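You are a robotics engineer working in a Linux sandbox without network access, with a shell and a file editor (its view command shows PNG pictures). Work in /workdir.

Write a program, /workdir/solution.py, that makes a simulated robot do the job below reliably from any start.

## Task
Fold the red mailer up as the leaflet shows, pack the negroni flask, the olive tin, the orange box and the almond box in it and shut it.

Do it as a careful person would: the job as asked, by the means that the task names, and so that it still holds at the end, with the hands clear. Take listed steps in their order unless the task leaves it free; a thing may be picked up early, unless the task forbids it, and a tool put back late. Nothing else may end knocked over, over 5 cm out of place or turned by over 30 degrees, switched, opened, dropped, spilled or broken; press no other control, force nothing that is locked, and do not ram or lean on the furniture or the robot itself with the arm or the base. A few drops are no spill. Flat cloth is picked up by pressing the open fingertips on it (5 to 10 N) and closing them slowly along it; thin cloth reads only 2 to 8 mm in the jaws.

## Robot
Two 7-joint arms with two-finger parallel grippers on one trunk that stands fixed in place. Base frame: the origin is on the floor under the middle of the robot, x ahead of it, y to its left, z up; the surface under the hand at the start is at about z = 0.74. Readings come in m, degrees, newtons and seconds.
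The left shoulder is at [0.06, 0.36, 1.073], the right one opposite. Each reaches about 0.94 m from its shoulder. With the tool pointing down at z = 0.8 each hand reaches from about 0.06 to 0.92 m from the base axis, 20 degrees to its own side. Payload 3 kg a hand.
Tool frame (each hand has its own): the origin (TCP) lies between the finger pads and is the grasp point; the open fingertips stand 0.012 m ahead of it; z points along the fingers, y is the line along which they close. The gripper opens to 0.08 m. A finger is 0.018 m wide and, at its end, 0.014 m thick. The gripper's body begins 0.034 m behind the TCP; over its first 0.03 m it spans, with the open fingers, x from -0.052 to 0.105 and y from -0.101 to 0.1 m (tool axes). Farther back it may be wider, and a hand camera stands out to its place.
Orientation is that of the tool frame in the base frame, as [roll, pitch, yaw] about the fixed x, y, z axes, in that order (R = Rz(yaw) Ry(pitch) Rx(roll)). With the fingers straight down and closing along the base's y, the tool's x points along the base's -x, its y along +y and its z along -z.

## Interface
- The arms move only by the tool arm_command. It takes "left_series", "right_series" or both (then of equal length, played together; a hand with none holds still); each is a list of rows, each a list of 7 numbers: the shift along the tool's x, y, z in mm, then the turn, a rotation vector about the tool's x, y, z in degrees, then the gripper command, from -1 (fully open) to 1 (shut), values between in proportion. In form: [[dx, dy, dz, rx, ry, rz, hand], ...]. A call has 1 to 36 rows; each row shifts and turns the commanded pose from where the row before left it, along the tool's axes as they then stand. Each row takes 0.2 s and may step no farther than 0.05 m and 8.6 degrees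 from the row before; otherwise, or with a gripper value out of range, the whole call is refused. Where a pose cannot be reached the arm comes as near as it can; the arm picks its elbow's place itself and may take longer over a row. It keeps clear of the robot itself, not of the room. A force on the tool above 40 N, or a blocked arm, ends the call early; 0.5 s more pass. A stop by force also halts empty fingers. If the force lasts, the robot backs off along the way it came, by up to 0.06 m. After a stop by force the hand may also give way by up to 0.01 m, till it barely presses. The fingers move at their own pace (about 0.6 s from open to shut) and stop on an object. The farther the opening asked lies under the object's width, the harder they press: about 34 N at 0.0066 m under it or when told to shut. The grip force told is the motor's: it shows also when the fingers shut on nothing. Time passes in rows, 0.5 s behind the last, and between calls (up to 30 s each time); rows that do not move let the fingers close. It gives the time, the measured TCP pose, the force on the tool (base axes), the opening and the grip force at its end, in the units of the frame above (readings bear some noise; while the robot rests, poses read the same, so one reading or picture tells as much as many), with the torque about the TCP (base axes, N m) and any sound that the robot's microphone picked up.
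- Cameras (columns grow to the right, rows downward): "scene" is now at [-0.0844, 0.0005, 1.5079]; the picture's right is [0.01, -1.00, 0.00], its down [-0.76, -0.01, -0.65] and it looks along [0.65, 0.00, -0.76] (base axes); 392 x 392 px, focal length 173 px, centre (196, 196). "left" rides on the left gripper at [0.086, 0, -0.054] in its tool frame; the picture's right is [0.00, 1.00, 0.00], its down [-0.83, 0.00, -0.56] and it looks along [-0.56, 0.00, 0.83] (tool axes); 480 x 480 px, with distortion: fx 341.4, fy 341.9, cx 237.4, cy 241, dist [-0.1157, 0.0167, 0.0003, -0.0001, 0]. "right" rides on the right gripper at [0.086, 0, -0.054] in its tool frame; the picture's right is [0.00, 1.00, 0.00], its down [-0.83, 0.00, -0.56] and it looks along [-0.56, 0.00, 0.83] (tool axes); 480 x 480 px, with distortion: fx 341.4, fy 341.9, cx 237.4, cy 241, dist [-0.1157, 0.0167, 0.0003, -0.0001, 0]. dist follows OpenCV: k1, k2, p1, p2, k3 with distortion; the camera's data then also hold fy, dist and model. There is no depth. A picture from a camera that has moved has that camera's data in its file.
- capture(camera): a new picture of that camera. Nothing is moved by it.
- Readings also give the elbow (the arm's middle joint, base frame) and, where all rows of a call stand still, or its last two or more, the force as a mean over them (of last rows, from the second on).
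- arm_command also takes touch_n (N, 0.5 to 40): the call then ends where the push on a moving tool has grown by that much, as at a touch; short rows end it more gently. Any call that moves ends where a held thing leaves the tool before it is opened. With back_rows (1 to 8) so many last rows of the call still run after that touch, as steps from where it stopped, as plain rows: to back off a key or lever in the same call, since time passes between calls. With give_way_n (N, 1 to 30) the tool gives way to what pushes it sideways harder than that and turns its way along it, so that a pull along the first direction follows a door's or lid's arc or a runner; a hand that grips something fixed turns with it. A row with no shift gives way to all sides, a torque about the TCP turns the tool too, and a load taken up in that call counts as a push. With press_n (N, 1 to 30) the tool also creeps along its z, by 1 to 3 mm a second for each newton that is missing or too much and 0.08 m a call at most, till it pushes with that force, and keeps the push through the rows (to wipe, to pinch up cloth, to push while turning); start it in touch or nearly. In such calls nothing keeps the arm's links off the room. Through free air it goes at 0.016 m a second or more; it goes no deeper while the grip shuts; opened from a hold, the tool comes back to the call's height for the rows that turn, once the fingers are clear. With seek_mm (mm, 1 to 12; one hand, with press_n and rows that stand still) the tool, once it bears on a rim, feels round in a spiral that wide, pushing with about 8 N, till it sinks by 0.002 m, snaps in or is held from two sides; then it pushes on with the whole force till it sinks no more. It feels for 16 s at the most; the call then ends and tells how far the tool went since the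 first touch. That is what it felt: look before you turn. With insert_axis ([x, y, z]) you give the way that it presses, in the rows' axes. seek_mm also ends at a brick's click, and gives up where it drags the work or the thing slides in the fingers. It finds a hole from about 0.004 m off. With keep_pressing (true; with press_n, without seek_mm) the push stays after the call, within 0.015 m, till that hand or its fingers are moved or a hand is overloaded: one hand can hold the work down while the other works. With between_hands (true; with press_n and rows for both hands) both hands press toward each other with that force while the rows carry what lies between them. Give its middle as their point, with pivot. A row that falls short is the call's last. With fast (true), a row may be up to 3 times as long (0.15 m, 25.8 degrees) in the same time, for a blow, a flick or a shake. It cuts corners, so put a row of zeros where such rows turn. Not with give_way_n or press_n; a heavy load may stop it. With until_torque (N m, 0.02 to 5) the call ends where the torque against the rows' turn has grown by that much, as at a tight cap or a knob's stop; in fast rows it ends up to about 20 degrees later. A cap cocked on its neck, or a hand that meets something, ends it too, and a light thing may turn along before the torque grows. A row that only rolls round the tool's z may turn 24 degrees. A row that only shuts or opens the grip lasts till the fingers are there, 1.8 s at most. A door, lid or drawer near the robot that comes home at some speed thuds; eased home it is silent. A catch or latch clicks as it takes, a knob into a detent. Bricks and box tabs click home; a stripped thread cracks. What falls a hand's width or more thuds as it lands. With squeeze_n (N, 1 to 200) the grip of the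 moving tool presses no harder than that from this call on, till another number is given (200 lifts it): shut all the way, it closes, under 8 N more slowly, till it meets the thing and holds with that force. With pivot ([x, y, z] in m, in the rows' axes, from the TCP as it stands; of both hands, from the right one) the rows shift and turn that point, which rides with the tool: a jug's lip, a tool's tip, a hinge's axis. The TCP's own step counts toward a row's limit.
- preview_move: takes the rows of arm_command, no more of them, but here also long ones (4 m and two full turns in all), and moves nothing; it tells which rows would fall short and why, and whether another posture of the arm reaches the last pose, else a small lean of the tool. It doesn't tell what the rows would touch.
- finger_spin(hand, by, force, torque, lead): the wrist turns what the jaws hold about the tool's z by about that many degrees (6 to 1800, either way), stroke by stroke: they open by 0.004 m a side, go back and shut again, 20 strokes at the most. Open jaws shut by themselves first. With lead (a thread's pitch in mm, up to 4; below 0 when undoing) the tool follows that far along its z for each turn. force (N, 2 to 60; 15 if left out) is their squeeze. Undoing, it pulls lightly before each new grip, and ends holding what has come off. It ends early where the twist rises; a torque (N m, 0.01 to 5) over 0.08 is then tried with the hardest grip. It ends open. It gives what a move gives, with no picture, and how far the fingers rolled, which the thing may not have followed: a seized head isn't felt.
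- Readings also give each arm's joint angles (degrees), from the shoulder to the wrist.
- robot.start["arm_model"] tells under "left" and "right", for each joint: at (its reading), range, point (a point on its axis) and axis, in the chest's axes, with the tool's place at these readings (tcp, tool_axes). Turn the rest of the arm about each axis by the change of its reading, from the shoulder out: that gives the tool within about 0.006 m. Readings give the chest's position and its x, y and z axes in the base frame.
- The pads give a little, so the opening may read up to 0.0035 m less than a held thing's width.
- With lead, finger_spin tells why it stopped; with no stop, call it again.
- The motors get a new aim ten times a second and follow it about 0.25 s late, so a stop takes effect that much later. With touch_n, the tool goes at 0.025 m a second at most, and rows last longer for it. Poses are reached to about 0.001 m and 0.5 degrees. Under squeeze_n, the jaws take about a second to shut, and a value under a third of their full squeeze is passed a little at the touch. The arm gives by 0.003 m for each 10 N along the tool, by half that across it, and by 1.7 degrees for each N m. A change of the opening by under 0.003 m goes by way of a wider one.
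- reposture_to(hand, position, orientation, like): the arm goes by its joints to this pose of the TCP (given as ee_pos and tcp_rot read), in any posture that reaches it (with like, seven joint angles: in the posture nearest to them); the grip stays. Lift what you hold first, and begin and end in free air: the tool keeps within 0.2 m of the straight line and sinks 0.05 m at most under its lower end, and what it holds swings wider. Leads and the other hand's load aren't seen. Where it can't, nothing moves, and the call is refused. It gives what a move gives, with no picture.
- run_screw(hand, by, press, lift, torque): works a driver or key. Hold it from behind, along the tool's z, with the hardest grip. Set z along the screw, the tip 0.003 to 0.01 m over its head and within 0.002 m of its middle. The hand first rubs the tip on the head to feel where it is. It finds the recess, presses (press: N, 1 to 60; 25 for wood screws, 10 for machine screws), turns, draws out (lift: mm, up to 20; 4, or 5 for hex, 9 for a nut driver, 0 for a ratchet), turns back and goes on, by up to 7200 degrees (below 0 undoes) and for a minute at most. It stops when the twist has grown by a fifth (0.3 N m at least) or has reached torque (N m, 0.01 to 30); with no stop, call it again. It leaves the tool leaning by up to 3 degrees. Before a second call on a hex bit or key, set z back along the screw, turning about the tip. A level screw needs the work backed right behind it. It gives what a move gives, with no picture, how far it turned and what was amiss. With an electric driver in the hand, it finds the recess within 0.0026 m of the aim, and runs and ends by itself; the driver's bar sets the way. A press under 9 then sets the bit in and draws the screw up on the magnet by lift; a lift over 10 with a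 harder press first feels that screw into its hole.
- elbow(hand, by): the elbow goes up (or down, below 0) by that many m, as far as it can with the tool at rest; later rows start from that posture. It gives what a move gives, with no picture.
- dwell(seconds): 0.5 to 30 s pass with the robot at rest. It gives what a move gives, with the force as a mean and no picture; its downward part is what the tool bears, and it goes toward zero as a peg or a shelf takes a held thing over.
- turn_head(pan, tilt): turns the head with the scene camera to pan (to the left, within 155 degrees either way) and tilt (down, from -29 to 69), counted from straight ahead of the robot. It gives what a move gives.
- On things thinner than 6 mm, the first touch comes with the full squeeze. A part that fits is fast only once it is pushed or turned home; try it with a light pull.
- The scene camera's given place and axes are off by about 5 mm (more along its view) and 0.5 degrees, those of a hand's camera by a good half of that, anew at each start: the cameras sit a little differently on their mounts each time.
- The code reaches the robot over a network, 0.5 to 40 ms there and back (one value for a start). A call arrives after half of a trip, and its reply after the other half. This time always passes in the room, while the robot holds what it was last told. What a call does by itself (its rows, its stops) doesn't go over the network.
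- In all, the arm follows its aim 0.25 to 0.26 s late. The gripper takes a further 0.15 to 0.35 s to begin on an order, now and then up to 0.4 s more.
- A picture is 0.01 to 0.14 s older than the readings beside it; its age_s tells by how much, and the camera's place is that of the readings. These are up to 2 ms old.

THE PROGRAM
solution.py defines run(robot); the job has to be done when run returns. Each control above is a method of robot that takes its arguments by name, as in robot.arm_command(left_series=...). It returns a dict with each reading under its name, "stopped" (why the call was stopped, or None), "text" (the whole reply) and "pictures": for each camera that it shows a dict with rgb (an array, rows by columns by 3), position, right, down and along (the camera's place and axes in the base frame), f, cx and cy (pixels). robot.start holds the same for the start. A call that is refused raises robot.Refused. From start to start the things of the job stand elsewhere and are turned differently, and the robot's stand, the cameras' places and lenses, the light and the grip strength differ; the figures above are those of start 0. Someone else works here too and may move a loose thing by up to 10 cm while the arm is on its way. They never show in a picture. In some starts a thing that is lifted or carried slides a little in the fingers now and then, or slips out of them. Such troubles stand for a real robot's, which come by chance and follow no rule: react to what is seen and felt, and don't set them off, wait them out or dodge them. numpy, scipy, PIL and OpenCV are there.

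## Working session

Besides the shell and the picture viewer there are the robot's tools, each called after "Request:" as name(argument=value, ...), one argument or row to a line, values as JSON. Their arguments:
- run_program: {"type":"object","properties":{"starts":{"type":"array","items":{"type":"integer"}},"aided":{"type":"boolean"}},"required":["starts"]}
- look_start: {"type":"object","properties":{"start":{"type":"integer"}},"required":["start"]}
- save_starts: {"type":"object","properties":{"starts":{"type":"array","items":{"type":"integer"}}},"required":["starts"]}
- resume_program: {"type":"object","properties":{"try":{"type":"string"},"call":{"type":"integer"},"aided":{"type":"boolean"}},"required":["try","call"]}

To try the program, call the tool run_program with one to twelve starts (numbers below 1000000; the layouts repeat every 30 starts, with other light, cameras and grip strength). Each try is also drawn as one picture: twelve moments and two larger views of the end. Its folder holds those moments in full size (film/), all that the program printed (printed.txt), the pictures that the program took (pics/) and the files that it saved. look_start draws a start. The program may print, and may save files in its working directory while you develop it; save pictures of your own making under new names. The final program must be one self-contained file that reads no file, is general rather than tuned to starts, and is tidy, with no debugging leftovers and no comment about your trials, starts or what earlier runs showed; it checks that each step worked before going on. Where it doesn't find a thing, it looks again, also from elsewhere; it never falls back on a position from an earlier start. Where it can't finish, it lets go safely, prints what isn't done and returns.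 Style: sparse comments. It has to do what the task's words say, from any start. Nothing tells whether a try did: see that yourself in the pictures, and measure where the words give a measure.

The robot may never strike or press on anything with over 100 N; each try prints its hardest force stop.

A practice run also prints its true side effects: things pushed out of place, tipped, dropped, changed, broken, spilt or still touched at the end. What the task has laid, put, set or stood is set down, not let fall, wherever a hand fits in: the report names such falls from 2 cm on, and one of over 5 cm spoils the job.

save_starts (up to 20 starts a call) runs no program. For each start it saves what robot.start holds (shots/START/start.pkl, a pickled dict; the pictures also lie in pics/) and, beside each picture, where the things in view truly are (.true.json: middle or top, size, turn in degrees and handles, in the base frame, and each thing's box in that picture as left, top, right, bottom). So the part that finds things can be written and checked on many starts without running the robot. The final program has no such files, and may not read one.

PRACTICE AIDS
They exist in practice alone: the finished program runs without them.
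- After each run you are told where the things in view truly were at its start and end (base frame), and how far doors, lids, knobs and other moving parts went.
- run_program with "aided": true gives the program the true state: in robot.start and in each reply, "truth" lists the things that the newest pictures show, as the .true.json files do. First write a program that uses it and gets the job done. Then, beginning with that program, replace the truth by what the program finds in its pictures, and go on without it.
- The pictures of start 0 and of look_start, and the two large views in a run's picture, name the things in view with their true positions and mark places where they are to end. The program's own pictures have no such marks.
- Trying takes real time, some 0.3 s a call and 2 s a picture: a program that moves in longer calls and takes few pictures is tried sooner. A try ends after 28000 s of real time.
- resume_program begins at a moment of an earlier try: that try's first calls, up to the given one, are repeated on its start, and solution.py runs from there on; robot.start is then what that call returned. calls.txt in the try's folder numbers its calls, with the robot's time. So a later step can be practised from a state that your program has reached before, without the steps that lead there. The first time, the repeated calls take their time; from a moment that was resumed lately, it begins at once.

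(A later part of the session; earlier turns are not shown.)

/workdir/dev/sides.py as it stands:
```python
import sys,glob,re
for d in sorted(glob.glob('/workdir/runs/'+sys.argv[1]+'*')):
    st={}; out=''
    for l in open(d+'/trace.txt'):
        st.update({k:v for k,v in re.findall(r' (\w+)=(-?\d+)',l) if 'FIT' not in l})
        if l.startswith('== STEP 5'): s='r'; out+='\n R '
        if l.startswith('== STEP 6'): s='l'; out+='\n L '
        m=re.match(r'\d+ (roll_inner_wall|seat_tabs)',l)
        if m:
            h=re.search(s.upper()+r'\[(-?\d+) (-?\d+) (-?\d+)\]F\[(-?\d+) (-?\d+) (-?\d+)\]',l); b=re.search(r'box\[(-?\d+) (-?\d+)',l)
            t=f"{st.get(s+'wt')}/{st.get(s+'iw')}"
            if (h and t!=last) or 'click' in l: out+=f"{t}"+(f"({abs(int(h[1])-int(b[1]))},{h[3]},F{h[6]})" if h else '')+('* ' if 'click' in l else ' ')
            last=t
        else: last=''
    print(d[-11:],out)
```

Request:
run_program(
  starts=[0,8,17,26],
  aided=true,
)

```text
start 0: the program ran to its end; ended at 613 s after 352 calls; force stops 1, the hardest at 40 N; side effects: none; picture: runs/081_start0/film.png
truly, at the start (base frame, m): red mailer middle [0.696, -0.077, 0.741], turned 114.0 degrees; negroni flask middle [0.589, 0.377, 0.749], turned -108.0 degrees; red mailer inside top [0.692, -0.078, 0.743], turned 114.0 degrees; olive tin middle [0.703, 0.253, 0.749], turned 22.0 degrees; orange box middle [0.607, -0.485, 0.749], turned 102.0 degrees; almond box middle [0.62, -0.364, 0.75], turned 73.0 degrees; red mailer left lid wing middle [0.579, -0.248, 0.741], turned to 0.0 degrees (shut 90.0, open 0.0); red mailer left back ear middle [0.666, -0.223, 0.741], turned to 0.0 degrees (shut 90.0, open 0.0); red mailer lid middle [0.536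, -0.149, 0.741], turned to -0.0 degrees (shut 90.0, open 0.0); red mailer right inner wall middle [0.617, 0.099, 0.741], turned to 0.0 degrees (shut 90.0, open 0.0); red mailer tuck flap middle [0.46, -0.183, 0.741], turned to -0.0 degrees (shut 90.0, open 0.0); red mailer right wall top middle [0.63, 0.07, 0.741], turned to 0.0 degrees (shut 90.0, open 0.0); red mailer back wall middle [0.615, -0.113, 0.741], turned to -0.0 degrees (shut 90.0, open 0.0); red mailer right back ear middle [0.567, -0.002, 0.741], turned to 0.0 degrees (shut 90.0, open 0.0); red mailer left wall top middle [0.762, -0.224, 0.741], turned to 0.0 degrees (shut 90.0, open 0.0); red mailer left outer wall middle [0.748, -0.194, 0.741], turned to -0.0 degrees (shut 90.0, open 0.0)
truly, at the end (base frame, m): red mailer left wall top middle [0.603, 0.079, 0.801], turned to 80.7 degrees (shut 90.0, open 0.0); red mailer right wall top middle [0.611, -0.111, 0.801], turned to 83.9 degrees (shut 90.0, open 0.0); red mailer left front ear middle [0.569, 0.078, 0.771], turned to 89.5 degrees (shut 90.0, open 0.0); red mailer right front ear middle [0.577, -0.112, 0.771], turned to 89.5 degrees (shut 90.0, open 0.0); red mailer left lid wing middle [0.604, 0.07, 0.776], turned to 92.9 degrees (shut 90.0, open 0.0); red mailer left outer wall middle [0.603, 0.083, 0.771], turned to 89.6 degrees (shut 90.0, open 0.0); red mailer left inner wall middle [0.603, 0.076, 0.773], turned to 98.5 degrees (shut 90.0, open 0.0); red mailer right lid wing middle [0.611, -0.102, 0.776], turned to 92.9 degrees (shut 90.0, open 0.0); red mailer right outer wall middle [0.611, -0.114, 0.771], turned to 89.6 degrees (shut 90.0, open 0.0); red mailer right inner wall middle [0.611, -0.107, 0.772], turned to 95.3 degrees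 (shut 90.0, open 0.0); red mailer lid middle [0.608, -0.016, 0.798], turned to 91.2 degrees (shut 90.0, open 0.0); red mailer front wall middle [0.547, -0.018, 0.771], turned to 87.3 degrees (shut 90.0, open 0.0); red mailer tuck flap middle [0.551, -0.018, 0.77], turned to 88.3 degrees (shut 90.0, open 0.0); red mailer back wall middle [0.665, -0.014, 0.771], turned to 91.1 degrees (shut 90.0, open 0.0)
truly, parts that move: red mailer left lid wing turns from 90 (shut) to 0 (open) degrees: 0 at the start, -13.4 to 172 on the way, 92.9 at the end; red mailer left back ear turns from 90 (shut) to 0 (open) degrees: 0 at the start, -66.7 to 149.2 on the way, 89.5 at the end; red mailer lid turns from 90 (shut) to 0 (open) degrees: -0 at the start, -1.9 to 91.2 on the way, 91.2 at the end; red mailer right inner wall turns from 90 (shut) to 0 (open) degrees: 0 at the start, 0 to 111.4 on the way, 95.3 at the end; red mailer tuck flap turns from 90 (shut) to 0 (open) degrees: -0 at the start, -0 to 117.6 on the way, 88.3 at the end; red mailer right wall top turns from 90 (shut) to 0 (open) degrees: 0 at the start, 0 to 97.1 on the way, 83.9 at the end; red mailer back wall turns from 90 (shut) to 0 (open) degrees: -0 at the start, -0.2 to 158.7 on the way, 91.1 at the end; red mailer right back ear turns from 90 (shut) to 0 (open) degrees: 0 at the start, -66.6 to 135.5 on the way, 89.5 at the end
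Sliding was cut short: stopped in row 11 (left hand): the force on the tool passed its limit at 40 N (the readings are from after the stop); the commanded pose is now the measured one

start 8: the program ran to its end; ended at 289 s after 180 calls; force stops 1, the hardest at 45 N; side effects: none; picture: runs/081_start8/film.png
truly, at the start (base frame, m): red mailer middle [0.597, -0.049, 0.741], turned -116.0 degrees; negroni flask middle [0.632, 0.28, 0.749], turned 123.0 degrees; red mailer inside top [0.6, -0.051, 0.743], turned -116.0 degrees; olive tin middle [0.889, 0.238, 0.749], turned -144.0 degrees; orange box middle [0.804, -0.325, 0.749], turned 145.0 degrees; almond box middle [0.596, -0.473, 0.75], turned 112.0 degrees; red mailer left front ear middle [0.573, 0.098, 0.741], turned to -0.0 degrees (shut 90.0, open 0.0); red mailer right inner wall middle [0.511, -0.222, 0.741], turned to 0.0 degrees (shut 90.0, open 0.0); red mailer left wall top middle [0.669, 0.095, 0.741], turned to 0.0 degrees (shut 90.0, open 0.0); red mailer left outer wall middle [0.654, 0.066, 0.741], turned to -0.0 degrees (shut 90.0, open 0.0); red mailer front wall middle [0.518, -0.01, 0.741], turned to 0.0 degrees (shut 90.0, open 0.0); red mailer left inner wall middle [0.683, 0.124, 0.741], turned to 0.0 degrees (shut 90.0, open 0.0); red mailer right wall top middle [0.525, -0.193, 0.741], turned to 0.0 degrees (shut 90.0, open 0.0); red mailer right outer wall middle [0.54, -0.164, 0.741], turned to -0.0 degrees (shut 90.0, open 0.0); red mailer right front ear middle [0.465, -0.119, 0.741], turned to -0.0 degrees (shut 90.0, open 0.0); red mailer right back ear middle [0.621, -0.196, 0.741], turned to 0.0 degrees (shut 90.0, open 0.0)
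truly, at the end (base frame, m): red mailer middle [0.597, -0.005, 0.741], turned -92.0 degrees; negroni flask middle [0.558, 0.456, 0.749], turned -180.0 degrees; red mailer inside top [0.601, -0.006, 0.743], turned -92.0 degrees; olive tin middle [0.691, 0.455, 0.749], turned 180.0 degrees; orange box middle [0.693, -0.455, 0.749], turned 180.0 degrees; almond box middle [0.596, -0.473, 0.75], turned 112.0 degrees; red mailer left front ear middle [0.533, 0.117, 0.769], turned to -6.2 degrees (shut 90.0, open 0.0); red mailer right inner wall middle [0.591, -0.199, 0.742], turned to -0.0 degrees (shut 90.0, open 0.0); red mailer right wall top middle [0.592, -0.166, 0.742], turned to -0.0 degrees (shut 90.0, open 0.0); red mailer front wall middle [0.532, -0.004, 0.77], turned to 78.8 degrees (shut 90.0, open 0.0); red mailer left outer wall middle [0.601, 0.122, 0.742], turned to 0.3 degrees (shut 90.0, open 0.0); red mailer right outer wall middle [0.593, -0.133, 0.742], turned to 0.2 degrees (shut 90.0, open 0.0); red mailer right lid wing middle [0.693, -0.117, 0.829], turned to -5.7 degrees (shut 90.0, open 0.0); red mailer right back ear middle [0.676, -0.129, 0.757], turned to 2.7 degrees (shut 90.0, open 0.0); red mailer left wall top middle [0.602, 0.155, 0.742], turned to -0.2 degrees (shut 90.0, open 0.0); red mailer right front ear middle [0.545, -0.119, 0.772], turned to 38.1 degrees (shut 90.0, open 0.0)
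truly, parts that move: red mailer left front ear turns from 90 (shut) to 0 (open) degrees: -0 at the start, -25 to 0.1 on the way, -6.2 at the end; red mailer right inner wall turns from 90 (shut) to 0 (open) degrees: 0 at the start, 0 to 0 on the way, -0 at the end; red mailer left wall top turns from 90 (shut) to 0 (open) degrees: 0 at the start, -0.2 to 2.9 on the way, -0.2 at the end; red mailer left outer wall turns from 90 (shut) to 0 (open) degrees: -0 at the start, -1.8 to 0.5 on the way, 0.3 at the end; red mailer front wall turns from 90 (shut) to 0 (open) degrees: 0 at the start, 0 to 145.5 on the way, 78.8 at the end; red mailer left inner wall turns from 90 (shut) to 0 (open) degrees: 0 at the start, 0 to 0.9 on the way, 0.2 at the end; red mailer right wall top turns from 90 (shut) to 0 (open) degrees: 0 at the start, 0 to 0 on the way, -0 at the end; red mailer right outer wall turns from 90 (shut) to 0 (open) degrees: -0 at the start, -0.8 to 0.2 on the way, 0.2 at the end
FAILED fold the right side stopped in row 7 (right hand): the force on the tool passed its limit at 45 N (the readings are from after the stop); the commanded pose is now the measured one

start 17: the program ran to its end; ended at 643 s after 354 calls; force stops 1, the hardest at 40 N; side effects: none; picture: runs/081_start17/film.png
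truly, at the start (base frame, m): red mailer middle [0.614, -0.158, 0.741], turned -89.0 degrees; negroni flask middle [0.583, 0.148, 0.749], turned 19.0 degrees; red mailer inside top [0.618, -0.158, 0.743], turned -89.0 degrees; olive tin middle [0.763, 0.081, 0.749], turned 68.0 degrees; orange box middle [0.796, -0.448, 0.749], turned -156.0 degrees; almond box middle [0.692, -0.44, 0.75], turned 15.0 degrees; red mailer left inner wall middle [0.61, 0.035, 0.741], turned to 0.0 degrees (shut 90.0, open 0.0); red mailer left wall top middle [0.611, 0.003, 0.741], turned to 0.0 degrees (shut 90.0, open 0.0); red mailer right front ear middle [0.53, -0.281, 0.741], turned to -0.0 degrees (shut 90.0, open 0.0); red mailer left front ear middle [0.525, -0.039, 0.741], turned to -0.0 degrees (shut 90.0, open 0.0); red mailer left outer wall middle [0.612, -0.03, 0.741], turned to -0.0 degrees (shut 90.0, open 0.0); red mailer right wall top middle [0.618, -0.319, 0.741], turned to 0.0 degrees (shut 90.0, open 0.0); red mailer right inner wall middle [0.618, -0.351, 0.741], turned to 0.0 degrees (shut 90.0, open 0.0); red mailer right outer wall middle [0.617, -0.286, 0.741], turned to -0.0 degrees (shut 90.0, open 0.0); red mailer left back ear middle [0.699, -0.035, 0.741], turned to 0.0 degrees (shut 90.0, open 0.0); red mailer front wall middle [0.526, -0.16, 0.741], turned to 0.0 degrees (shut 90.0, open 0.0)
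truly, at the end (base frame, m): red mailer right wall top middle [0.6, -0.105, 0.801], turned to 85.6 degrees (shut 90.0, open 0.0); red mailer left wall top middle [0.598, 0.085, 0.801], turned to 89.7 degrees (shut 90.0, open 0.0); red mailer right lid wing middle [0.6, -0.096, 0.776], turned to 92.9 degrees (shut 90.0, open 0.0); red mailer left lid wing middle [0.598, 0.076, 0.776], turned to 93.1 degrees (shut 90.0, open 0.0); red mailer right outer wall middle [0.6, -0.109, 0.771], turned to 89.5 degrees (shut 90.0, open 0.0); red mailer right inner wall middle [0.6, -0.102, 0.772], turned to 93.7 degrees (shut 90.0, open 0.0); red mailer left outer wall middle [0.598, 0.088, 0.771], turned to 89.5 degrees (shut 90.0, open 0.0); red mailer left inner wall middle [0.598, 0.081, 0.772], turned to 89.7 degrees (shut 90.0, open 0.0); red mailer lid middle [0.599, -0.01, 0.798], turned to 91.1 degrees (shut 90.0, open 0.0); red mailer front wall middle [0.539, -0.011, 0.771], turned to 89.1 degrees (shut 90.0, open 0.0); red mailer tuck flap middle [0.542, -0.011, 0.77], turned to 88.5 degrees (shut 90.0, open 0.0); red mailer back wall middle [0.657, -0.01, 0.771], turned to 91.2 degrees (shut 90.0, open 0.0)
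truly, parts that move: red mailer left inner wall turns from 90 (shut) to 0 (open) degrees: 0 at the start, -1.5 to 108.7 on the way, 89.7 at the end; red mailer left wall top turns from 90 (shut) to 0 (open) degrees: 0 at the start, -1.4 to 99.4 on the way, 89.7 at the end; red mailer right front ear turns from 90 (shut) to 0 (open) degrees: -0 at the start, -25 to 149.5 on the way, 89.5 at the end; red mailer left front ear turns from 90 (shut) to 0 (open) degrees: -0 at the start, -25 to 149.1 on the way, 89.5 at the end; red mailer left outer wall turns from 90 (shut) to 0 (open) degrees: -0 at the start, -1.4 to 90.4 on the way, 89.5 at the end; red mailer right wall top turns from 90 (shut) to 0 (open) degrees: 0 at the start, -0.7 to 98.6 on the way, 85.6 at the end; red mailer right inner wall turns from 90 (shut) to 0 (open) degrees: 0 at the start, -0.5 to 109.3 on the way, 93.7 at the end; red mailer right outer wall turns from 90 (shut) to 0 (open) degrees: -0 at the start, -1.9 to 90.4 on the way, 89.5 at the end
Sliding was cut short: stopped in row 6 (left hand): the force on the tool passed its limit at 40 N (the readings are from after the stop); the commanded pose is now the measured one

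start 26: the program ran to its end; ended at 288 s after 176 calls; force stops 0; side effects: parcel on the floor; picture: runs/081_start26/film.png
truly, at the start (base frame, m): red mailer middle [0.697, -0.198, 0.741], turned 81.0 degrees; negroni flask middle [0.844, 0.192, 0.749], turned -172.0 degrees; red mailer inside top [0.693, -0.197, 0.743], turned 81.0 degrees; olive tin middle [0.609, 0.154, 0.749], turned -106.0 degrees; orange box middle [0.611, -0.526, 0.749], turned 22.0 degrees; almond box middle [0.534, -0.394, 0.75], turned -119.0 degrees; red mailer right inner wall middle [0.727, -0.007, 0.741], turned to 0.0 degrees (shut 90.0, open 0.0); red mailer right wall top middle [0.722, -0.039, 0.741], turned to 0.0 degrees (shut 90.0, open 0.0); red mailer right back ear middle [0.63, -0.065, 0.741], turned to 0.0 degrees (shut 90.0, open 0.0); red mailer right outer wall middle [0.717, -0.071, 0.741], turned to -0.0 degrees (shut 90.0, open 0.0); red mailer left lid wing middle [0.505, -0.277, 0.741], turned to 0.0 degrees (shut 90.0, open 0.0); red mailer right lid wing middle [0.539, -0.063, 0.741], turned to 0.0 degrees (shut 90.0, open 0.0); red mailer right front ear middle [0.802, -0.092, 0.741], turned to -0.0 degrees (shut 90.0, open 0.0); red mailer left back ear middle [0.592, -0.304, 0.741], turned to 0.0 degrees (shut 90.0, open 0.0); red mailer tuck flap middle [0.441, -0.157, 0.741], turned to -0.0 degrees (shut 90.0, open 0.0); red mailer lid middle [0.523, -0.17, 0.741], turned to -0.0 degrees (shut 90.0, open 0.0)
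truly, at the end (base frame, m): red mailer middle [0.334, -0.141, 0.002], turned 57.0 degrees; negroni flask middle [0.549, 0.455, 0.749], turned -180.0 degrees; red mailer inside top [0.331, -0.139, 0.003], turned 57.0 degrees; olive tin middle [0.677, 0.455, 0.749], turned 1.0 degrees; orange box middle [0.611, -0.526, 0.749], turned 22.0 degrees; almond box middle [0.789, -0.455, 0.75], turned 179.0 degrees
truly, parts that move: red mailer right inner wall turns from 90 (shut) to 0 (open) degrees: 0 at the start, 0 to 0 on the way, -0 at the end; red mailer right wall top turns from 90 (shut) to 0 (open) degrees: 0 at the start, 0 to 1.1 on the way, 0.6 at the end; red mailer right back ear turns from 90 (shut) to 0 (open) degrees: 0 at the start, -64.8 to 0.1 on the way, -64.8 at the end; red mailer right outer wall turns from 90 (shut) to 0 (open) degrees: -0 at the start, -0.5 to -0 on the way, -0.5 at the end; red mailer left lid wing turns from 90 (shut) to 0 (open) degrees: 0 at the start, -12 to 0.2 on the way, -3.2 at the end; red mailer right lid wing turns from 90 (shut) to 0 (open) degrees: 0 at the start, 0 to 0.3 on the way, 0.1 at the end; red mailer right front ear turns from 90 (shut) to 0 (open) degrees: -0 at the start, -25.1 to -0 on the way, -9.4 at the end; red mailer left back ear turns from 90 (shut) to 0 (open) degrees: 0 at the start, -65.4 to 0.2 on the way, -31.8 at the end
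FAILED fold the right side the mailer doesn't look as it should
```

```bash
cd /workdir; python3 dev/sides.py 081; dev/tr 081_start26 | sed -n '/STEP 4/,$p' | cut -c1-170
```

```text
/081_start0 
 R 66/9(97,67,F7) 76/9(97,65,F3) 84/20(83,49,F3) 97/60(87,26,F2) 69/111(95,26,F6) 73/107(95,26,F5) 84/97(95,16,F24)* 
 L 83/8(92,63,F6) 97/8(76,46,F2) 97/58(88,23,F1) 72/109(95,24,F5) 80/100(95,23,F5)* 
081_start17 
 R 72/12(93,66,F6) 80/9(93,64,F1) 91/14(80,48,F2) 99/58(87,25,F1) 95/67(91,25,F8) 95/70(89,16,F22) 92/70(88,22,F0) 71/109(95,22,F-1) 84/96(96,16,F26)* 
 L 78/9(90,65,F3) 81/9(91,64,F2) 94/9(76,48,F1) 99/58(88,24,F1) 95/66(90,24,F5) 95/70(88,15,F22) 71/109(94,22,F0) 90/90(95,16,F23)* 
081_start26 
 R 
/081_start8 
 R 
== STEP 4 fold the back wall call 119 real 296s robot 193s
120 pinch_front:992 L[-25 -62 81]F[0 0 0]w40 box[-1 0 0]+0t0 
121 pinch_front:993 L[-25 -62 28]F[0 0 0]w40 box[-1 0 0]+0t0 
122 pinch_front:994 L[-25 -59 27]F[1 0 0]w12 box[-1 3 1]+0t0 
123 pinch_front:995 L[-25 -59 27]F[0 0 -1]w3 box[-1 0 1]+0t0 fw=90 
124 pinch_front:996 L[-25 -59 27]F[0 0 0]w3 box[-1 0 1]+0t0 
125 fold_back:1024 R[-59 240 159]F[0 0 2]w0 box[-1 0 1]+0t0 
126 carry:1011 L[-25 -59 29]F[0 1 -2]w3 box[-1 0 2]+0t1 
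127 carry:1012 L[-20 -176 29]F[0 -1 0]w3 box[3 -117 1]+0t1 
128 carry:1017 L[-25 -59 27]F[-1 0 1]w3 box[-2 -1 1]+0t0 
129 fold_back:1038 L[-25 -87 135]F[0 0 0]w3 R[-41 309 52]F[0 0 0]w0 box[-1 -11 107]+0t7 fw=41 
130 fold_back:1040 box[-1 -11 108]+0t6 
131 fold_back:1041 R[-40 264 52]F[0 1 0]w0 box[-1 -11 108]+0t6 
132 fold_back:1042 L[-26 -61 29]F[0 -3 -1]w3 box[-3 -3 8]+0t6 bw=4 fw=97 l=5 
133 unpinch:1001 L[-26 -60 28]F[0 1 0]w55 box[-3 -7 9]+0t9 fw=80 
134 unpinch:1003 L[-25 -69 89]F[0 0 0]w55 box[-3 -7 9]+0t9 
135 fold_back:1044 L[-152 -21 88]F[0 0 -1]w30 box[-2 -9 9]+0t9 
136 hold_flat:954<fold_back:1045 L[-151 -21 15]F[0 1 3]w30 box[-3 -9 6]+0t5 
137 hold_flat:955<fold_back:1045 L[-151 -22 10]F[-2 1 2]w30 box[-3 -10 4]+0t2 
138 hold_flat:956<fold_back:1045 L[-151 -22 8]F[1 -2 9]w30 box[-3 -10 2]+0t0 l=8 
139 hold_flat:957<fold_back:1045 L[-152 -22 8]F[7 -2 16]w30 box[-3 -10 1]+0t0 
140 fold_back:1046 L[-152 -22 7]F[6 -1 17]w30 R[-39 238 114]F[0 0 -2]w0 box[-3 -10 4]+0t0 lwt=3 l=12 tf=3 
141 fold_back:1047 L[-152 -21 7]F[4 0 16]w30 R[-41 33 42]F[1 2 3]w0 box[-3 -10 0]+0t0 bw=120 l=5 tf=1 
142 fold_back:1048 L[-153 -22 7]F[1 -1 16]w30 R[-41 20 36]F[0 4 5]w0 box[-4 -13 0]-1t0 bw=136 llw=-12 l=1 
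143 fold_back:1049 L[-153 -22 7]F[0 -1 15]w30 R[-41 11 25]F[5 4 25]w0 box[-3 -14 0]-1t0 bw=151 lbe=-36 llw=-1 l=5 rbe=-36 
144 ease_off:961<fold_back:1050 L[-153 -23 13]F[0 0 -1]w30 R[-41 10 23]F[4 1 22]w0 box[-3 -14 0]-1t0 lbe=-46 rbe=-46 
145 ease_off:962<fold_back:1050 L[-155 -23 22]F[1 1 1]w30 R[-41 10 22]F[4 -1 19]w0 box[-3 -14 0]-1t0 bw=155 fw=75 lbe=-52 l=2 rbe=-52 
146 hold_flat:954<fold_back:1051 L[-194 -23 12]F[0 0 0]w30 R[-41 9 20]F[0 -4 14]w0 box[-3 -14 0]-1t0 fw=70 lbe=-62 rbe=-62 
147 hold_flat:955<fold_back:1051 L[-195 -21 5]F[1 1 1]w30 R[-41 9 19]F[0 -4 14]w0 box[-3 -14 0]-1t0 bw=158 lbe=-64 lwt=-0 rbe=-64 
148 hold_flat:956<fold_back:1051 L[-195 -21 5]F[2 2 5]w30 R[-41 10 20]F[0 -4 14]w0 box[-3 -14 0]-1t0 
149 hold_flat:957<fold_back:1051 L[-195 -21 5]F[4 1 10]w30 R[-41 10 20]F[1 -3 14]w0 box[-3 -14 0]-1t0 
150 hold_flat:957<fold_back:1051 L[-195 -21 5]F[7 0 12]w30 R[-41 10 20]F[-1 -4 13]w0 box[-3 -14 0]-1t0 
151 fold_back:1052 L[-196 -22 5]F[5 1 12]w30 R[-40 123 163]F[-1 -1 1]w0 box[-4 -14 1]-1t0 bw=96 lbe=-34 l=5 
152 ease_off:961<fold_back:1053 L[-197 -22 8]F[-1 0 0]w30 box[-5 -15 1]-1t0 
153 ease_off:962<fold_back:1053 L[-197 -22 29]F[-1 0 0]w30 box[-5 -15 1]-1t0 
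154 fold_back:1054 L[-109 -62 151]F[0 0 0]w40 R[-41 200 289]F[0 0 0]w0 box[-5 -15 1]-1t0 
 FIT 156 q=0.57 err[-0.6 -0.2]-0.1 {'front': 94, 'back': 76} 
 FIT 156 q=0.56 err[-0.8 -0.3]-0.1 {'front': 94, 'back': 79} 
 FIT 156 q=0.65 err[0.1 -0.5]-0.2 {'front': 70, 'back': 94} 
 FIT 156 q=0.67 err[-0.5 -0.4]-0.2 {'front': 70, 'back': 95} 
 FIT 156 q=0.66 err[-0.6 -0.4]-0.2 {'front': 71, 'back': 95} 
 FIT 156 q=0.57 err[-0.9 -0.2]-0.1 {'front': 94, 'back': 76} 
 FIT 156 q=0.57 err[-0.6 -0.2]-0.1 {'front': 94, 'back': 77} 
 FIT 156 q=0.30 err[-0.2 -3. ]+1.0 {'front': 87, 'back': 76} 
 FIT 156 q=0.56 err[-0.6 -0.2]-0.1 {'front': 94, 'back': 76} 
== STEP 5 fold the right side call 157 real 404s robot 247s
158 pinch_front:992 L[-84 -68 78]F[0 0 0]w40 box[7 39 0]+3t0 bw=88 lbe=-32 l=17 
159 pinch_front:993 L[-65 -69 28]F[0 -1 1]w40 box[24 64 16]+1t16 bw=94 fw=39 lfe=-2 
160 pinch_front:994 L[-65 -59 27]F[-1 -1 1]w12 box[25 62 22]-0t22 fw=44 llw=-4 
161 pinch_front:995 L[-65 -59 27]F[0 0 0]w0 box[25 63 22]-0t22 
162 pinch_front:996 L[-65 -59 27]F[1 -1 0]w0 box[25 63 22]-0t22 
163 take_hold:1072 R[1 421 240]F[0 1 0]w0 box[25 63 22]-0t22 
164 carry:1011 L[-65 -59 28]F[0 0 -1]w0 box[24 68 0]-0t0 bw=89 fw=61 lfe=-6 
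165 carry:1012 L[-13 108 29]F[0 0 0]w0 box[187 307 -739]-122t0 heard: thud 
166 carry:1017 L[-65 -59 27]F[0 0 -2]w0 box[130 -262 -739]+147t0 
167 take_hold:1078 L[-65 -59 23]F[1 0 0]w0 box[130 -262 -739]+147t0 
168 take_hold:1079 R[134 -65 216]F[0 -1 0]w0 box[130 -262 -739]+147t0 
 FIT 169 q=0.00 err[130.5 -262.3]+146.9 {'back': 95} 
 FIT 169 q=0.00 err[130.4 -284.3]+146.9 {'back': 95} 
 FIT 169 q=0.00 err[146. -277.9]+146.9 {'back': 95} 
 FIT 169 q=0.00 err[152.5 -262.3]+146.9 {'back': 95} 
 FIT 169 q=0.00 err[146.1 -246.7]+146.9 {'back': 95} 
 FIT 169 q=0.00 err[130.5 -240.3]+146.9 {'back': 95} 
 FIT 169 q=0.00 err[115. -246.7]+146.9 {'back': 95} 
 FIT 169 q=0.00 err[108.5 -262.2]+146.9 {'back': 95} 
 FIT 169 q=0.00 err[114.9 -277.8]+146.9 {'back': 95} 
 FIT 169 q=0.00 err[182.6 -284.9]+156.9 {'back': 95} 
 FIT 169 q=0.01 err[70.9 -334.6]+136.2 {'back': 94} 
 FIT 169 q=0.00 err[214.9 -264.4]+156.9 {'back': 95} 
 FIT 169 q=0.00 err[111.5 -322. ]+136.9 {'back': 95} 
 FIT 169 q=0.00 err[223.3 -227.1]+156.9 {'back': 95} 
 FIT 169 q=0.00 err[132.2 -289.7]+136.9 {'back': 95} 
 FIT 169 q=0.02 err[214.7 -192.2]+160.1 {'back': 95} 
 FIT 169 q=0.00 err[124. -252.4]+136.9 {'back': 95} 
 FIT 169 q=0.01 err[147.4 -187.2]+156.9 {'back': 95} 
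 FIT 169 q=0.01 err[71.9 -223.6]+131.6 {'back': 95} 
 FIT 169 q=0.01 err[138.2 -195.6]+158.4 {'back': 95} 
 FIT 169 q=0.00 err[54.4 -239.9]+136.9 {'back': 95} 
 FIT 169 q=0.00 err[124.8 -244.2]+156.9 {'back': 95} 
 FIT 169 q=0.00 err[33.7 -272.1]+136.9 {'back': 95} 
 FIT 169 q=0.00 err[145.3 -276.5]+156.9 {'back': 95} 
 FIT 169 q=0.00 err[41.9 -309.5]+136.9 {'back': 95} 
 FIT 169 q=0.00 err[189.5 -324.3]+156.9 {'back': 95} 
 FIT 169 q=0.00 err[67.1 -369.5]+136.9 {'back': 95} 
 FIT 169 q=0.00 err[247.6 -287.4]+156.9 {'back': 95} 
 FIT 169 q=0.00 err[134.4 -354.8]+136.9 {'back': 95} 
 FIT 169 q=0.00 err[262.7 -220.2]+156.9 {'back': 95} 
 FIT 169 q=0.00 err[171.5 -296.8]+136.9 {'back': 95} 
 FIT 169 q=0.02 err[188. -192.4]+144.3 {'back': 95} 
 FIT 169 q=0.01 err[155.2 -226.6]+136.5 {'back': 95} 
 FIT 169 q=0.02 err[113.8 -202. ]+141.4 {'back': 95} 
 FIT 169 q=0.01 err[104.3 -200.4]+138.3 {'back': 95} 
 FIT 169 q=0.01 err[99.8 -185.2]+156.6 {'back': 95} 
 FIT 169 q=0.02 err[25.2 -201.8]+138.7 {'back': 95} 
 FIT 169 q=0.00 err[85.4 -251.1]+156.9 {'back': 95} 
 FIT 169 q=0.00 err[-5.6 -265.1]+136.9 {'back': 95} 
 FIT 169 q=0.00 err[122.2 -309.2]+156.9 {'back': 95} 
 FIT 169 q=0.00 err[9.1 -332.4]+136.9 {'back': 95} 
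== FAILED the mailer doesn't look as it should
173 let_go:1303 L[537 55 23]F[0 0 0]w20 box[334 -141 -739]+57t0 
174 let_go:1305 L[537 86 107]F[0 0 -1]w20 box[334 -141 -739]+57t0 
175 let_go:1303 R[531 -144 216]F[-1 0 0]w20 box[334 -141 -739]+57t0 
176 let_go:1305 R[530 -150 305]F[1 0 0]w20 box[334 -141 -739]+57t0 
```

```bash
cd /workdir; dev/tr 081_start8 | sed -n '/STEP 4/,$p' | tail -n +13 | cut -c1-170; grep -h -B4 'STOP.*slide\|slide.*STOP' runs/081_start0/trace.txt runs/081_start17/trace.txt | cut -c1-200
```

```text
127 fold_back:1041 R[-41 263 53]F[1 0 0]w0 box[1 -11 108]+0t6 
128 fold_back:1042 L[-26 -62 29]F[1 -4 -1]w3 R[-41 265 53]F[1 4 0]w0 box[-1 -4 8]+0t6 bw=5 fw=96 l=5 
129 unpinch:1001 L[-27 -60 29]F[-1 0 0]w55 box[-2 -8 9]+0t9 fw=79 
130 unpinch:1003 L[-25 -69 88]F[-1 0 -2]w55 box[-2 -8 9]+0t8 
131 fold_back:1044 L[-148 -22 92]F[-1 0 1]w30 box[-1 -10 9]+0t9 l=2 
132 hold_flat:954<fold_back:1045 L[-153 -21 12]F[0 1 3]w30 box[-2 -9 5]+0t4 l=6 
133 hold_flat:955<fold_back:1045 L[-152 -22 8]F[1 1 4]w30 box[-2 -10 3]+0t1 
134 hold_flat:956<fold_back:1045 L[-153 -22 7]F[5 -1 16]w30 box[-2 -10 1]+0t0 l=8 
135 hold_flat:957<fold_back:1045 L[-153 -22 7]F[5 -1 18]w30 box[-2 -10 1]+0t0 
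136 hold_flat:957<fold_back:1045 L[-153 -22 7]F[7 -1 21]w30 box[-2 -10 1]+0t0 
137 fold_back:1046 L[-154 -22 7]F[6 -1 20]w30 R[-39 239 113]F[0 2 0]w0 box[-3 -10 4]+0t1 lwt=3 l=12 tf=3 
138 fold_back:1047 L[-154 -22 7]F[4 0 20]w30 R[-39 30 49]F[2 -3 14]w0 box[-3 -10 0]+0t0 bw=31 llw=-3 l=138 
139 fold_back:1048 L[-154 -22 7]F[3 0 18]w30 R[-39 17 40]F[2 1 11]w0 box[-3 -10 0]+0t0 bw=49 fw=64 llw=-8 tf=-2 
140 fold_back:1049 L[-154 -22 7]F[1 -1 18]w30 R[-39 9 30]F[9 -2 28]w0 box[-3 -10 0]+0t0 bw=64 fw=40 lfe=-4 llw=-15 l=142 tf=-37 
141 ease_off:961<fold_back:1050 L[-155 -21 9]F[0 -1 1]w30 R[-39 9 30]F[9 -2 28]w0 box[-3 -10 0]+0t0 
142 ease_off:962<fold_back:1050 L[-154 -22 22]F[0 0 -1]w30 R[-40 9 30]F[8 0 29]w0 box[-3 -10 0]+0t0 
143 hold_flat:954<fold_back:1051 L[-195 -23 12]F[0 0 1]w30 R[-40 9 30]F[6 -1 28]w0 box[-3 -10 0]+0t0 
144 hold_flat:955<fold_back:1051 L[-195 -22 6]F[0 0 0]w30 R[-40 10 30]F[6 -1 28]w0 box[-3 -10 0]+0t0 lwt=0 
145 hold_flat:956<fold_back:1051 L[-195 -22 5]F[3 -3 7]w30 R[-40 10 30]F[6 -1 29]w0 box[-3 -10 0]+0t0 
146 hold_flat:957<fold_back:1051 L[-195 -22 5]F[4 -3 9]w30 R[-40 10 30]F[6 0 27]w0 box[-3 -10 0]+0t0 
147 hold_flat:957<fold_back:1051 L[-195 -22 5]F[5 -4 10]w30 R[-40 10 30]F[6 -2 28]w0 box[-3 -10 0]+0t0 
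148 hold_flat:957<fold_back:1051 L[-196 -22 5]F[6 -4 13]w30 R[-40 10 30]F[5 -1 28]w0 box[-4 -10 0]+0t0 
149 fold_back:1052 L[-196 -20 5]F[3 -1 13]w30 R[-38 126 158]F[0 0 1]w0 box[-4 -4 1]+1t0 bw=34 llw=-6 l=89 rlw=-6 tf=-19 
150 ease_off:961<fold_back:1053 L[-198 -19 9]F[0 1 2]w30 box[-4 -4 1]+1t0 
151 ease_off:962<fold_back:1053 L[-198 -19 30]F[1 1 0]w30 box[-4 -4 1]+1t0 
152 fold_back:1054 L[-111 -63 149]F[1 0 -1]w40 R[-41 201 291]F[1 -1 0]w0 box[-4 -4 1]+1t0 fw=62 
 FIT 154 q=0.34 err[0.7 -1.9]-0.4 {'front': 89, 'back': 81} 
 FIT 154 q=0.35 err[0.6 -1.9]-0.4 {'front': 90, 'back': 81} 
 FIT 154 q=0.45 err[2.3 -2. ]-0.4 {'front': 63, 'back': 81} 
 FIT 154 q=0.29 err[0.1 31.1]+0.5 {'front': 98, 'back': 74} 
 FIT 154 q=0.23 err[-0. 24.5]+7.8 {'front': 74, 'back': 82} 
 FIT 154 q=0.34 err[0.4 -1.8]-0.3 {'front': 88, 'back': 80} 
 FIT 154 q=0.29 err[0.9 -34.4]+0.5 {'front': 81, 'back': 92} 
 FIT 154 q=0.23 err[1.2 -34.8]+1.1 {'front': 83, 'back': 84} 
 FIT 154 q=0.28 err[0.9 -34.4]+0.5 {'front': 81, 'back': 92} 
 FIT 154 q=0.12 err[44.6 23. ]+20.5 {'front': 103, 'back': 82} 
 FIT 154 q=0.13 err[51.4 -17.6]-6.8 {'front': 63, 'back': 89} 
 FIT 154 q=0.23 err[11.2 25.1]+7.8 {'front': 76, 'back': 78} 
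 FIT 154 q=0.16 err[34.9 31.6]-1.9 {'front': 81, 'back': 92} 
 FIT 154 q=0.23 err[-0.3 24.4]+7.7 {'front': 74, 'back': 82} 
 FIT 154 q=0.12 err[6.2 39.1]-12.3 {'front': 81, 'back': 89} 
 FIT 154 q=0.22 err[-7. 24.6]+8.0 {'front': 80, 'back': 83} 
 FIT 154 q=0.09 err[-40.9 31.6]-5.2 {'front': 81, 'back': 75} 
 FIT 154 q=0.13 err[-58.1 -32. ]+11.8 {'front': 81, 'back': 86} 
 FIT 154 q=0.10 err[-53.1 3.4]-12.8 {'front': 84, 'back': 83} 
 FIT 154 q=0.22 err[-58.7 -35.1]+3.2 {'front': 81, 'back': 83} 
 FIT 154 q=0.15 err[-20.5 -24. ]-7.7 {'front': 81, 'back': 82} 
 FIT 154 q=0.28 err[1.3 -35. ]+1.4 {'front': 87, 'back': 77} 
 FIT 154 q=0.21 err[-2.3 -24.8]-7.4 {'front': 95, 'back': 77} 
 FIT 154 q=0.19 err[26.7 -34.9]+2.1 {'front': 83, 'back': 85} 
 FIT 154 q=0.24 err[35.4 -32.2]-2.2 {'front': 65, 'back': 86} 
 FIT 154 q=0.17 err[56. 25.8]+11.5 {'front': 88, 'back': 77} 
 FIT 154 q=0.13 err[94.8 -24.1]-9.1 {'front': 71, 'back': 81} 
 FIT 154 q=0.05 err[13.1 74.2]+21.0 {'front': 81, 'back': 83} 
 FIT 154 q=0.14 err[26.6 31.3]-0.8 {'front': 81, 'back': 92} 
 FIT 154 q=0.03 err[-3.5 82.9]+5.6 {'front': 81, 'back': 82} 
 FIT 154 q=0.04 err[3.4 60.4]-4.6 {'front': 81, 'back': 80} 
 FIT 154 q=0.24 err[-71.7 32.5]-1.5 {'front': 101, 'back': 74} 
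 FIT 154 q=0.05 err[-64.3 90.8]-9.9 {'front': 81, 'back': 82} 
 FIT 154 q=0.08 err[-99.7 -38.2]+12.5 {'front': 82, 'back': 82} 
 FIT 154 q=0.20 err[-99.7 28.7]-7.1 {'front': 100, 'back': 87} 
 FIT 154 q=0.11 err[-65.5 -73.9]+4.6 {'front': 82, 'back': 85} 
 FIT 154 q=0.26 err[-70.2 -34.5]+1.1 {'front': 110, 'back': 77} 
 FIT 154 q=0.09 err[13.8 -65.5]+22.2 {'front': 80, 'back': 74} 
 FIT 154 q=0.02 err[-2.2 -98.2]-2.9 {'front': 81, 'back': 82} 
 FIT 154 q=0.19 err[30.8 -34.9]+2.1 {'front': 81, 'back': 92} 
 FIT 154 q=0.04 err[49.9 -92.4]-9.8 {'front': 80, 'back': 87} 
== STEP 5 fold the right side call 155 real 405s robot 228s
156 pinch_front:992 L[-84 -74 77]F[0 0 0]w40 box[2 -2 1]-0t0 
157 pinch_front:993 L[-65 -72 27]F[-1 1 -1]w40 box[2 -2 1]-0t0 
158 pinch_front:994 L[-65 -60 28]F[0 2 0]w12 box[4 9 0]-3t0 fw=70 
159 pinch_front:995 L[-65 -60 29]F[0 1 3]w3 box[-1 -1 1]-0t0 fw=90 
160 pinch_front:996 L[-65 -60 29]F[0 0 3]w3 box[-1 -1 0]-0t0 
161 take_hold:1072 R[1 419 241]F[-1 -1 -1]w0 box[-1 0 1]-0t0 
162 carry:1011 L[-64 -60 29]F[0 -1 1]w3 box[0 -1 1]-0t0 
163 carry:1012 L[0 97 30]F[-1 1 0]w3 box[-58 163 1]+89t1 bw=31 
164 carry:1017 L[-65 -59 29]F[0 0 2]w3 box[0 0 1]+0t0 
165 take_hold:1078 L[-65 -58 29]F[-1 -1 14]w3 box[0 0 1]+0t0 
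166 take_hold:1079 L[-65 -58 28]F[1 -1 11]w3 R[135 -65 216]F[1 1 0]w0 box[0 0 1]+0t0 
 FIT 167 q=0.79 err[-0.3 -1.4]+0.7 {'back': 63} 
168 fold_ears:1088 L[-65 -61 28]F[0 -1 11]w3 R[230 1 89]F[0 0 0]w80 box[0 -1 1]+1t0 
169 fold_ears:1090 L[-65 -61 28]F[1 -1 10]w3 R[139 -43 27]F[0 -1 0]w80 box[0 -1 1]+1t0 
170 fold_ears:1091 L[-65 -60 29]F[0 -1 12]w3 R[109 -4 27]F[1 1 0]w25 box[-1 0 1]+1t0 rfe=79 
171 fold_ears:1093 L[-65 -60 29]F[-1 0 10]w3 R[164 -5 28]F[-1 0 0]w29 box[-1 0 1]+1t0 rfe=38 
172 fold_ears:1090 L[-66 -60 29]F[-1 -2 11]w3 R[144 54 26]F[6 3 1]w80 box[-2 1 0]+2t0 
173 fold_ears:1091 L[-70 -62 29]F[1 -2 4]w3 R[141 31 39]F[-1 0 -1]w26 box[-5 -3 0]-0t0 rbe=3 STOP stopped in row 7 (right hand): the force on the tool passed its limit at
== FAILED stopped in row 7 (right hand): the force on the tool passed its limit at 45 N (the readings are from after the stop); the commanded pose is now the measured one
177 let_go:1303 L[537 59 28]F[1 1 0]w23 box[595 -7 0]-91t0 fw=79 
178 let_go:1305 L[538 89 113]F[0 0 0]w23 box[597 -5 0]-92t0 
179 let_go:1303 R[628 -154 39]F[0 -1 0]w48 box[597 -5 0]-92t0 
180 let_go:1305 R[621 -233 83]F[0 0 -1]w48 box[597 -5 0]-92t0 
 FIT 58 q=0.95 err[0.7 -1. ]+0.0 {} [0.2 -4. 2.1 0.1 0.2 -0.4 0.5 -2.6 2.9 0.3 0.3 0.1]
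59 slide:919 L[638 34 14]F[0 0 0]w0 R[552 -180 15]F[0 0 0]w0 box[696 -77 0]+114t0 
60 slide:920 L[643 35 5]F[-1 0 4]w0 R[556 -182 5]F[-2 0 4]w0 box[697 -77 0]+114t0 
61 slide:922 L[581 111 5]F[1 0 5]w0 R[493 -108 5]F[1 -4 6]w0 box[639 -7 0]+113t0 
62 slide:924 L[529 99 6]F[2 0 4]w12 R[531 -136 6]F[0 -1 6]w0 box[640 5 1]+130t0 STOP stopped in row 11 (left hand): the force on the tool passed its limit at 40 N (the reading
--
 FIT 39 q=0.99 err[-0.3 -0.5]-0.2 {} 
40 slide:919 L[616 -34 15]F[0 0 0]w0 R[787 -191 14]F[-1 0 -1]w0 box[614 -158 0]-89t0 
41 slide:920 L[617 -34 5]F[-1 2 4]w0 R[787 -192 6]F[-1 -1 4]w0 box[614 -158 0]-89t0 
42 slide:922 L[577 98 5]F[0 -3 4]w0 R[747 -61 5]F[0 -2 6]w0 box[581 -42 1]-87t0 
43 slide:924 L[599 107 7]F[-1 -2 2]w5 R[738 -79 6]F[1 -2 6]w0 box[579 -35 1]-96t0 STOP stopped in row 6 (left hand): the force on the tool passed its limit at 40 N (the readings
```

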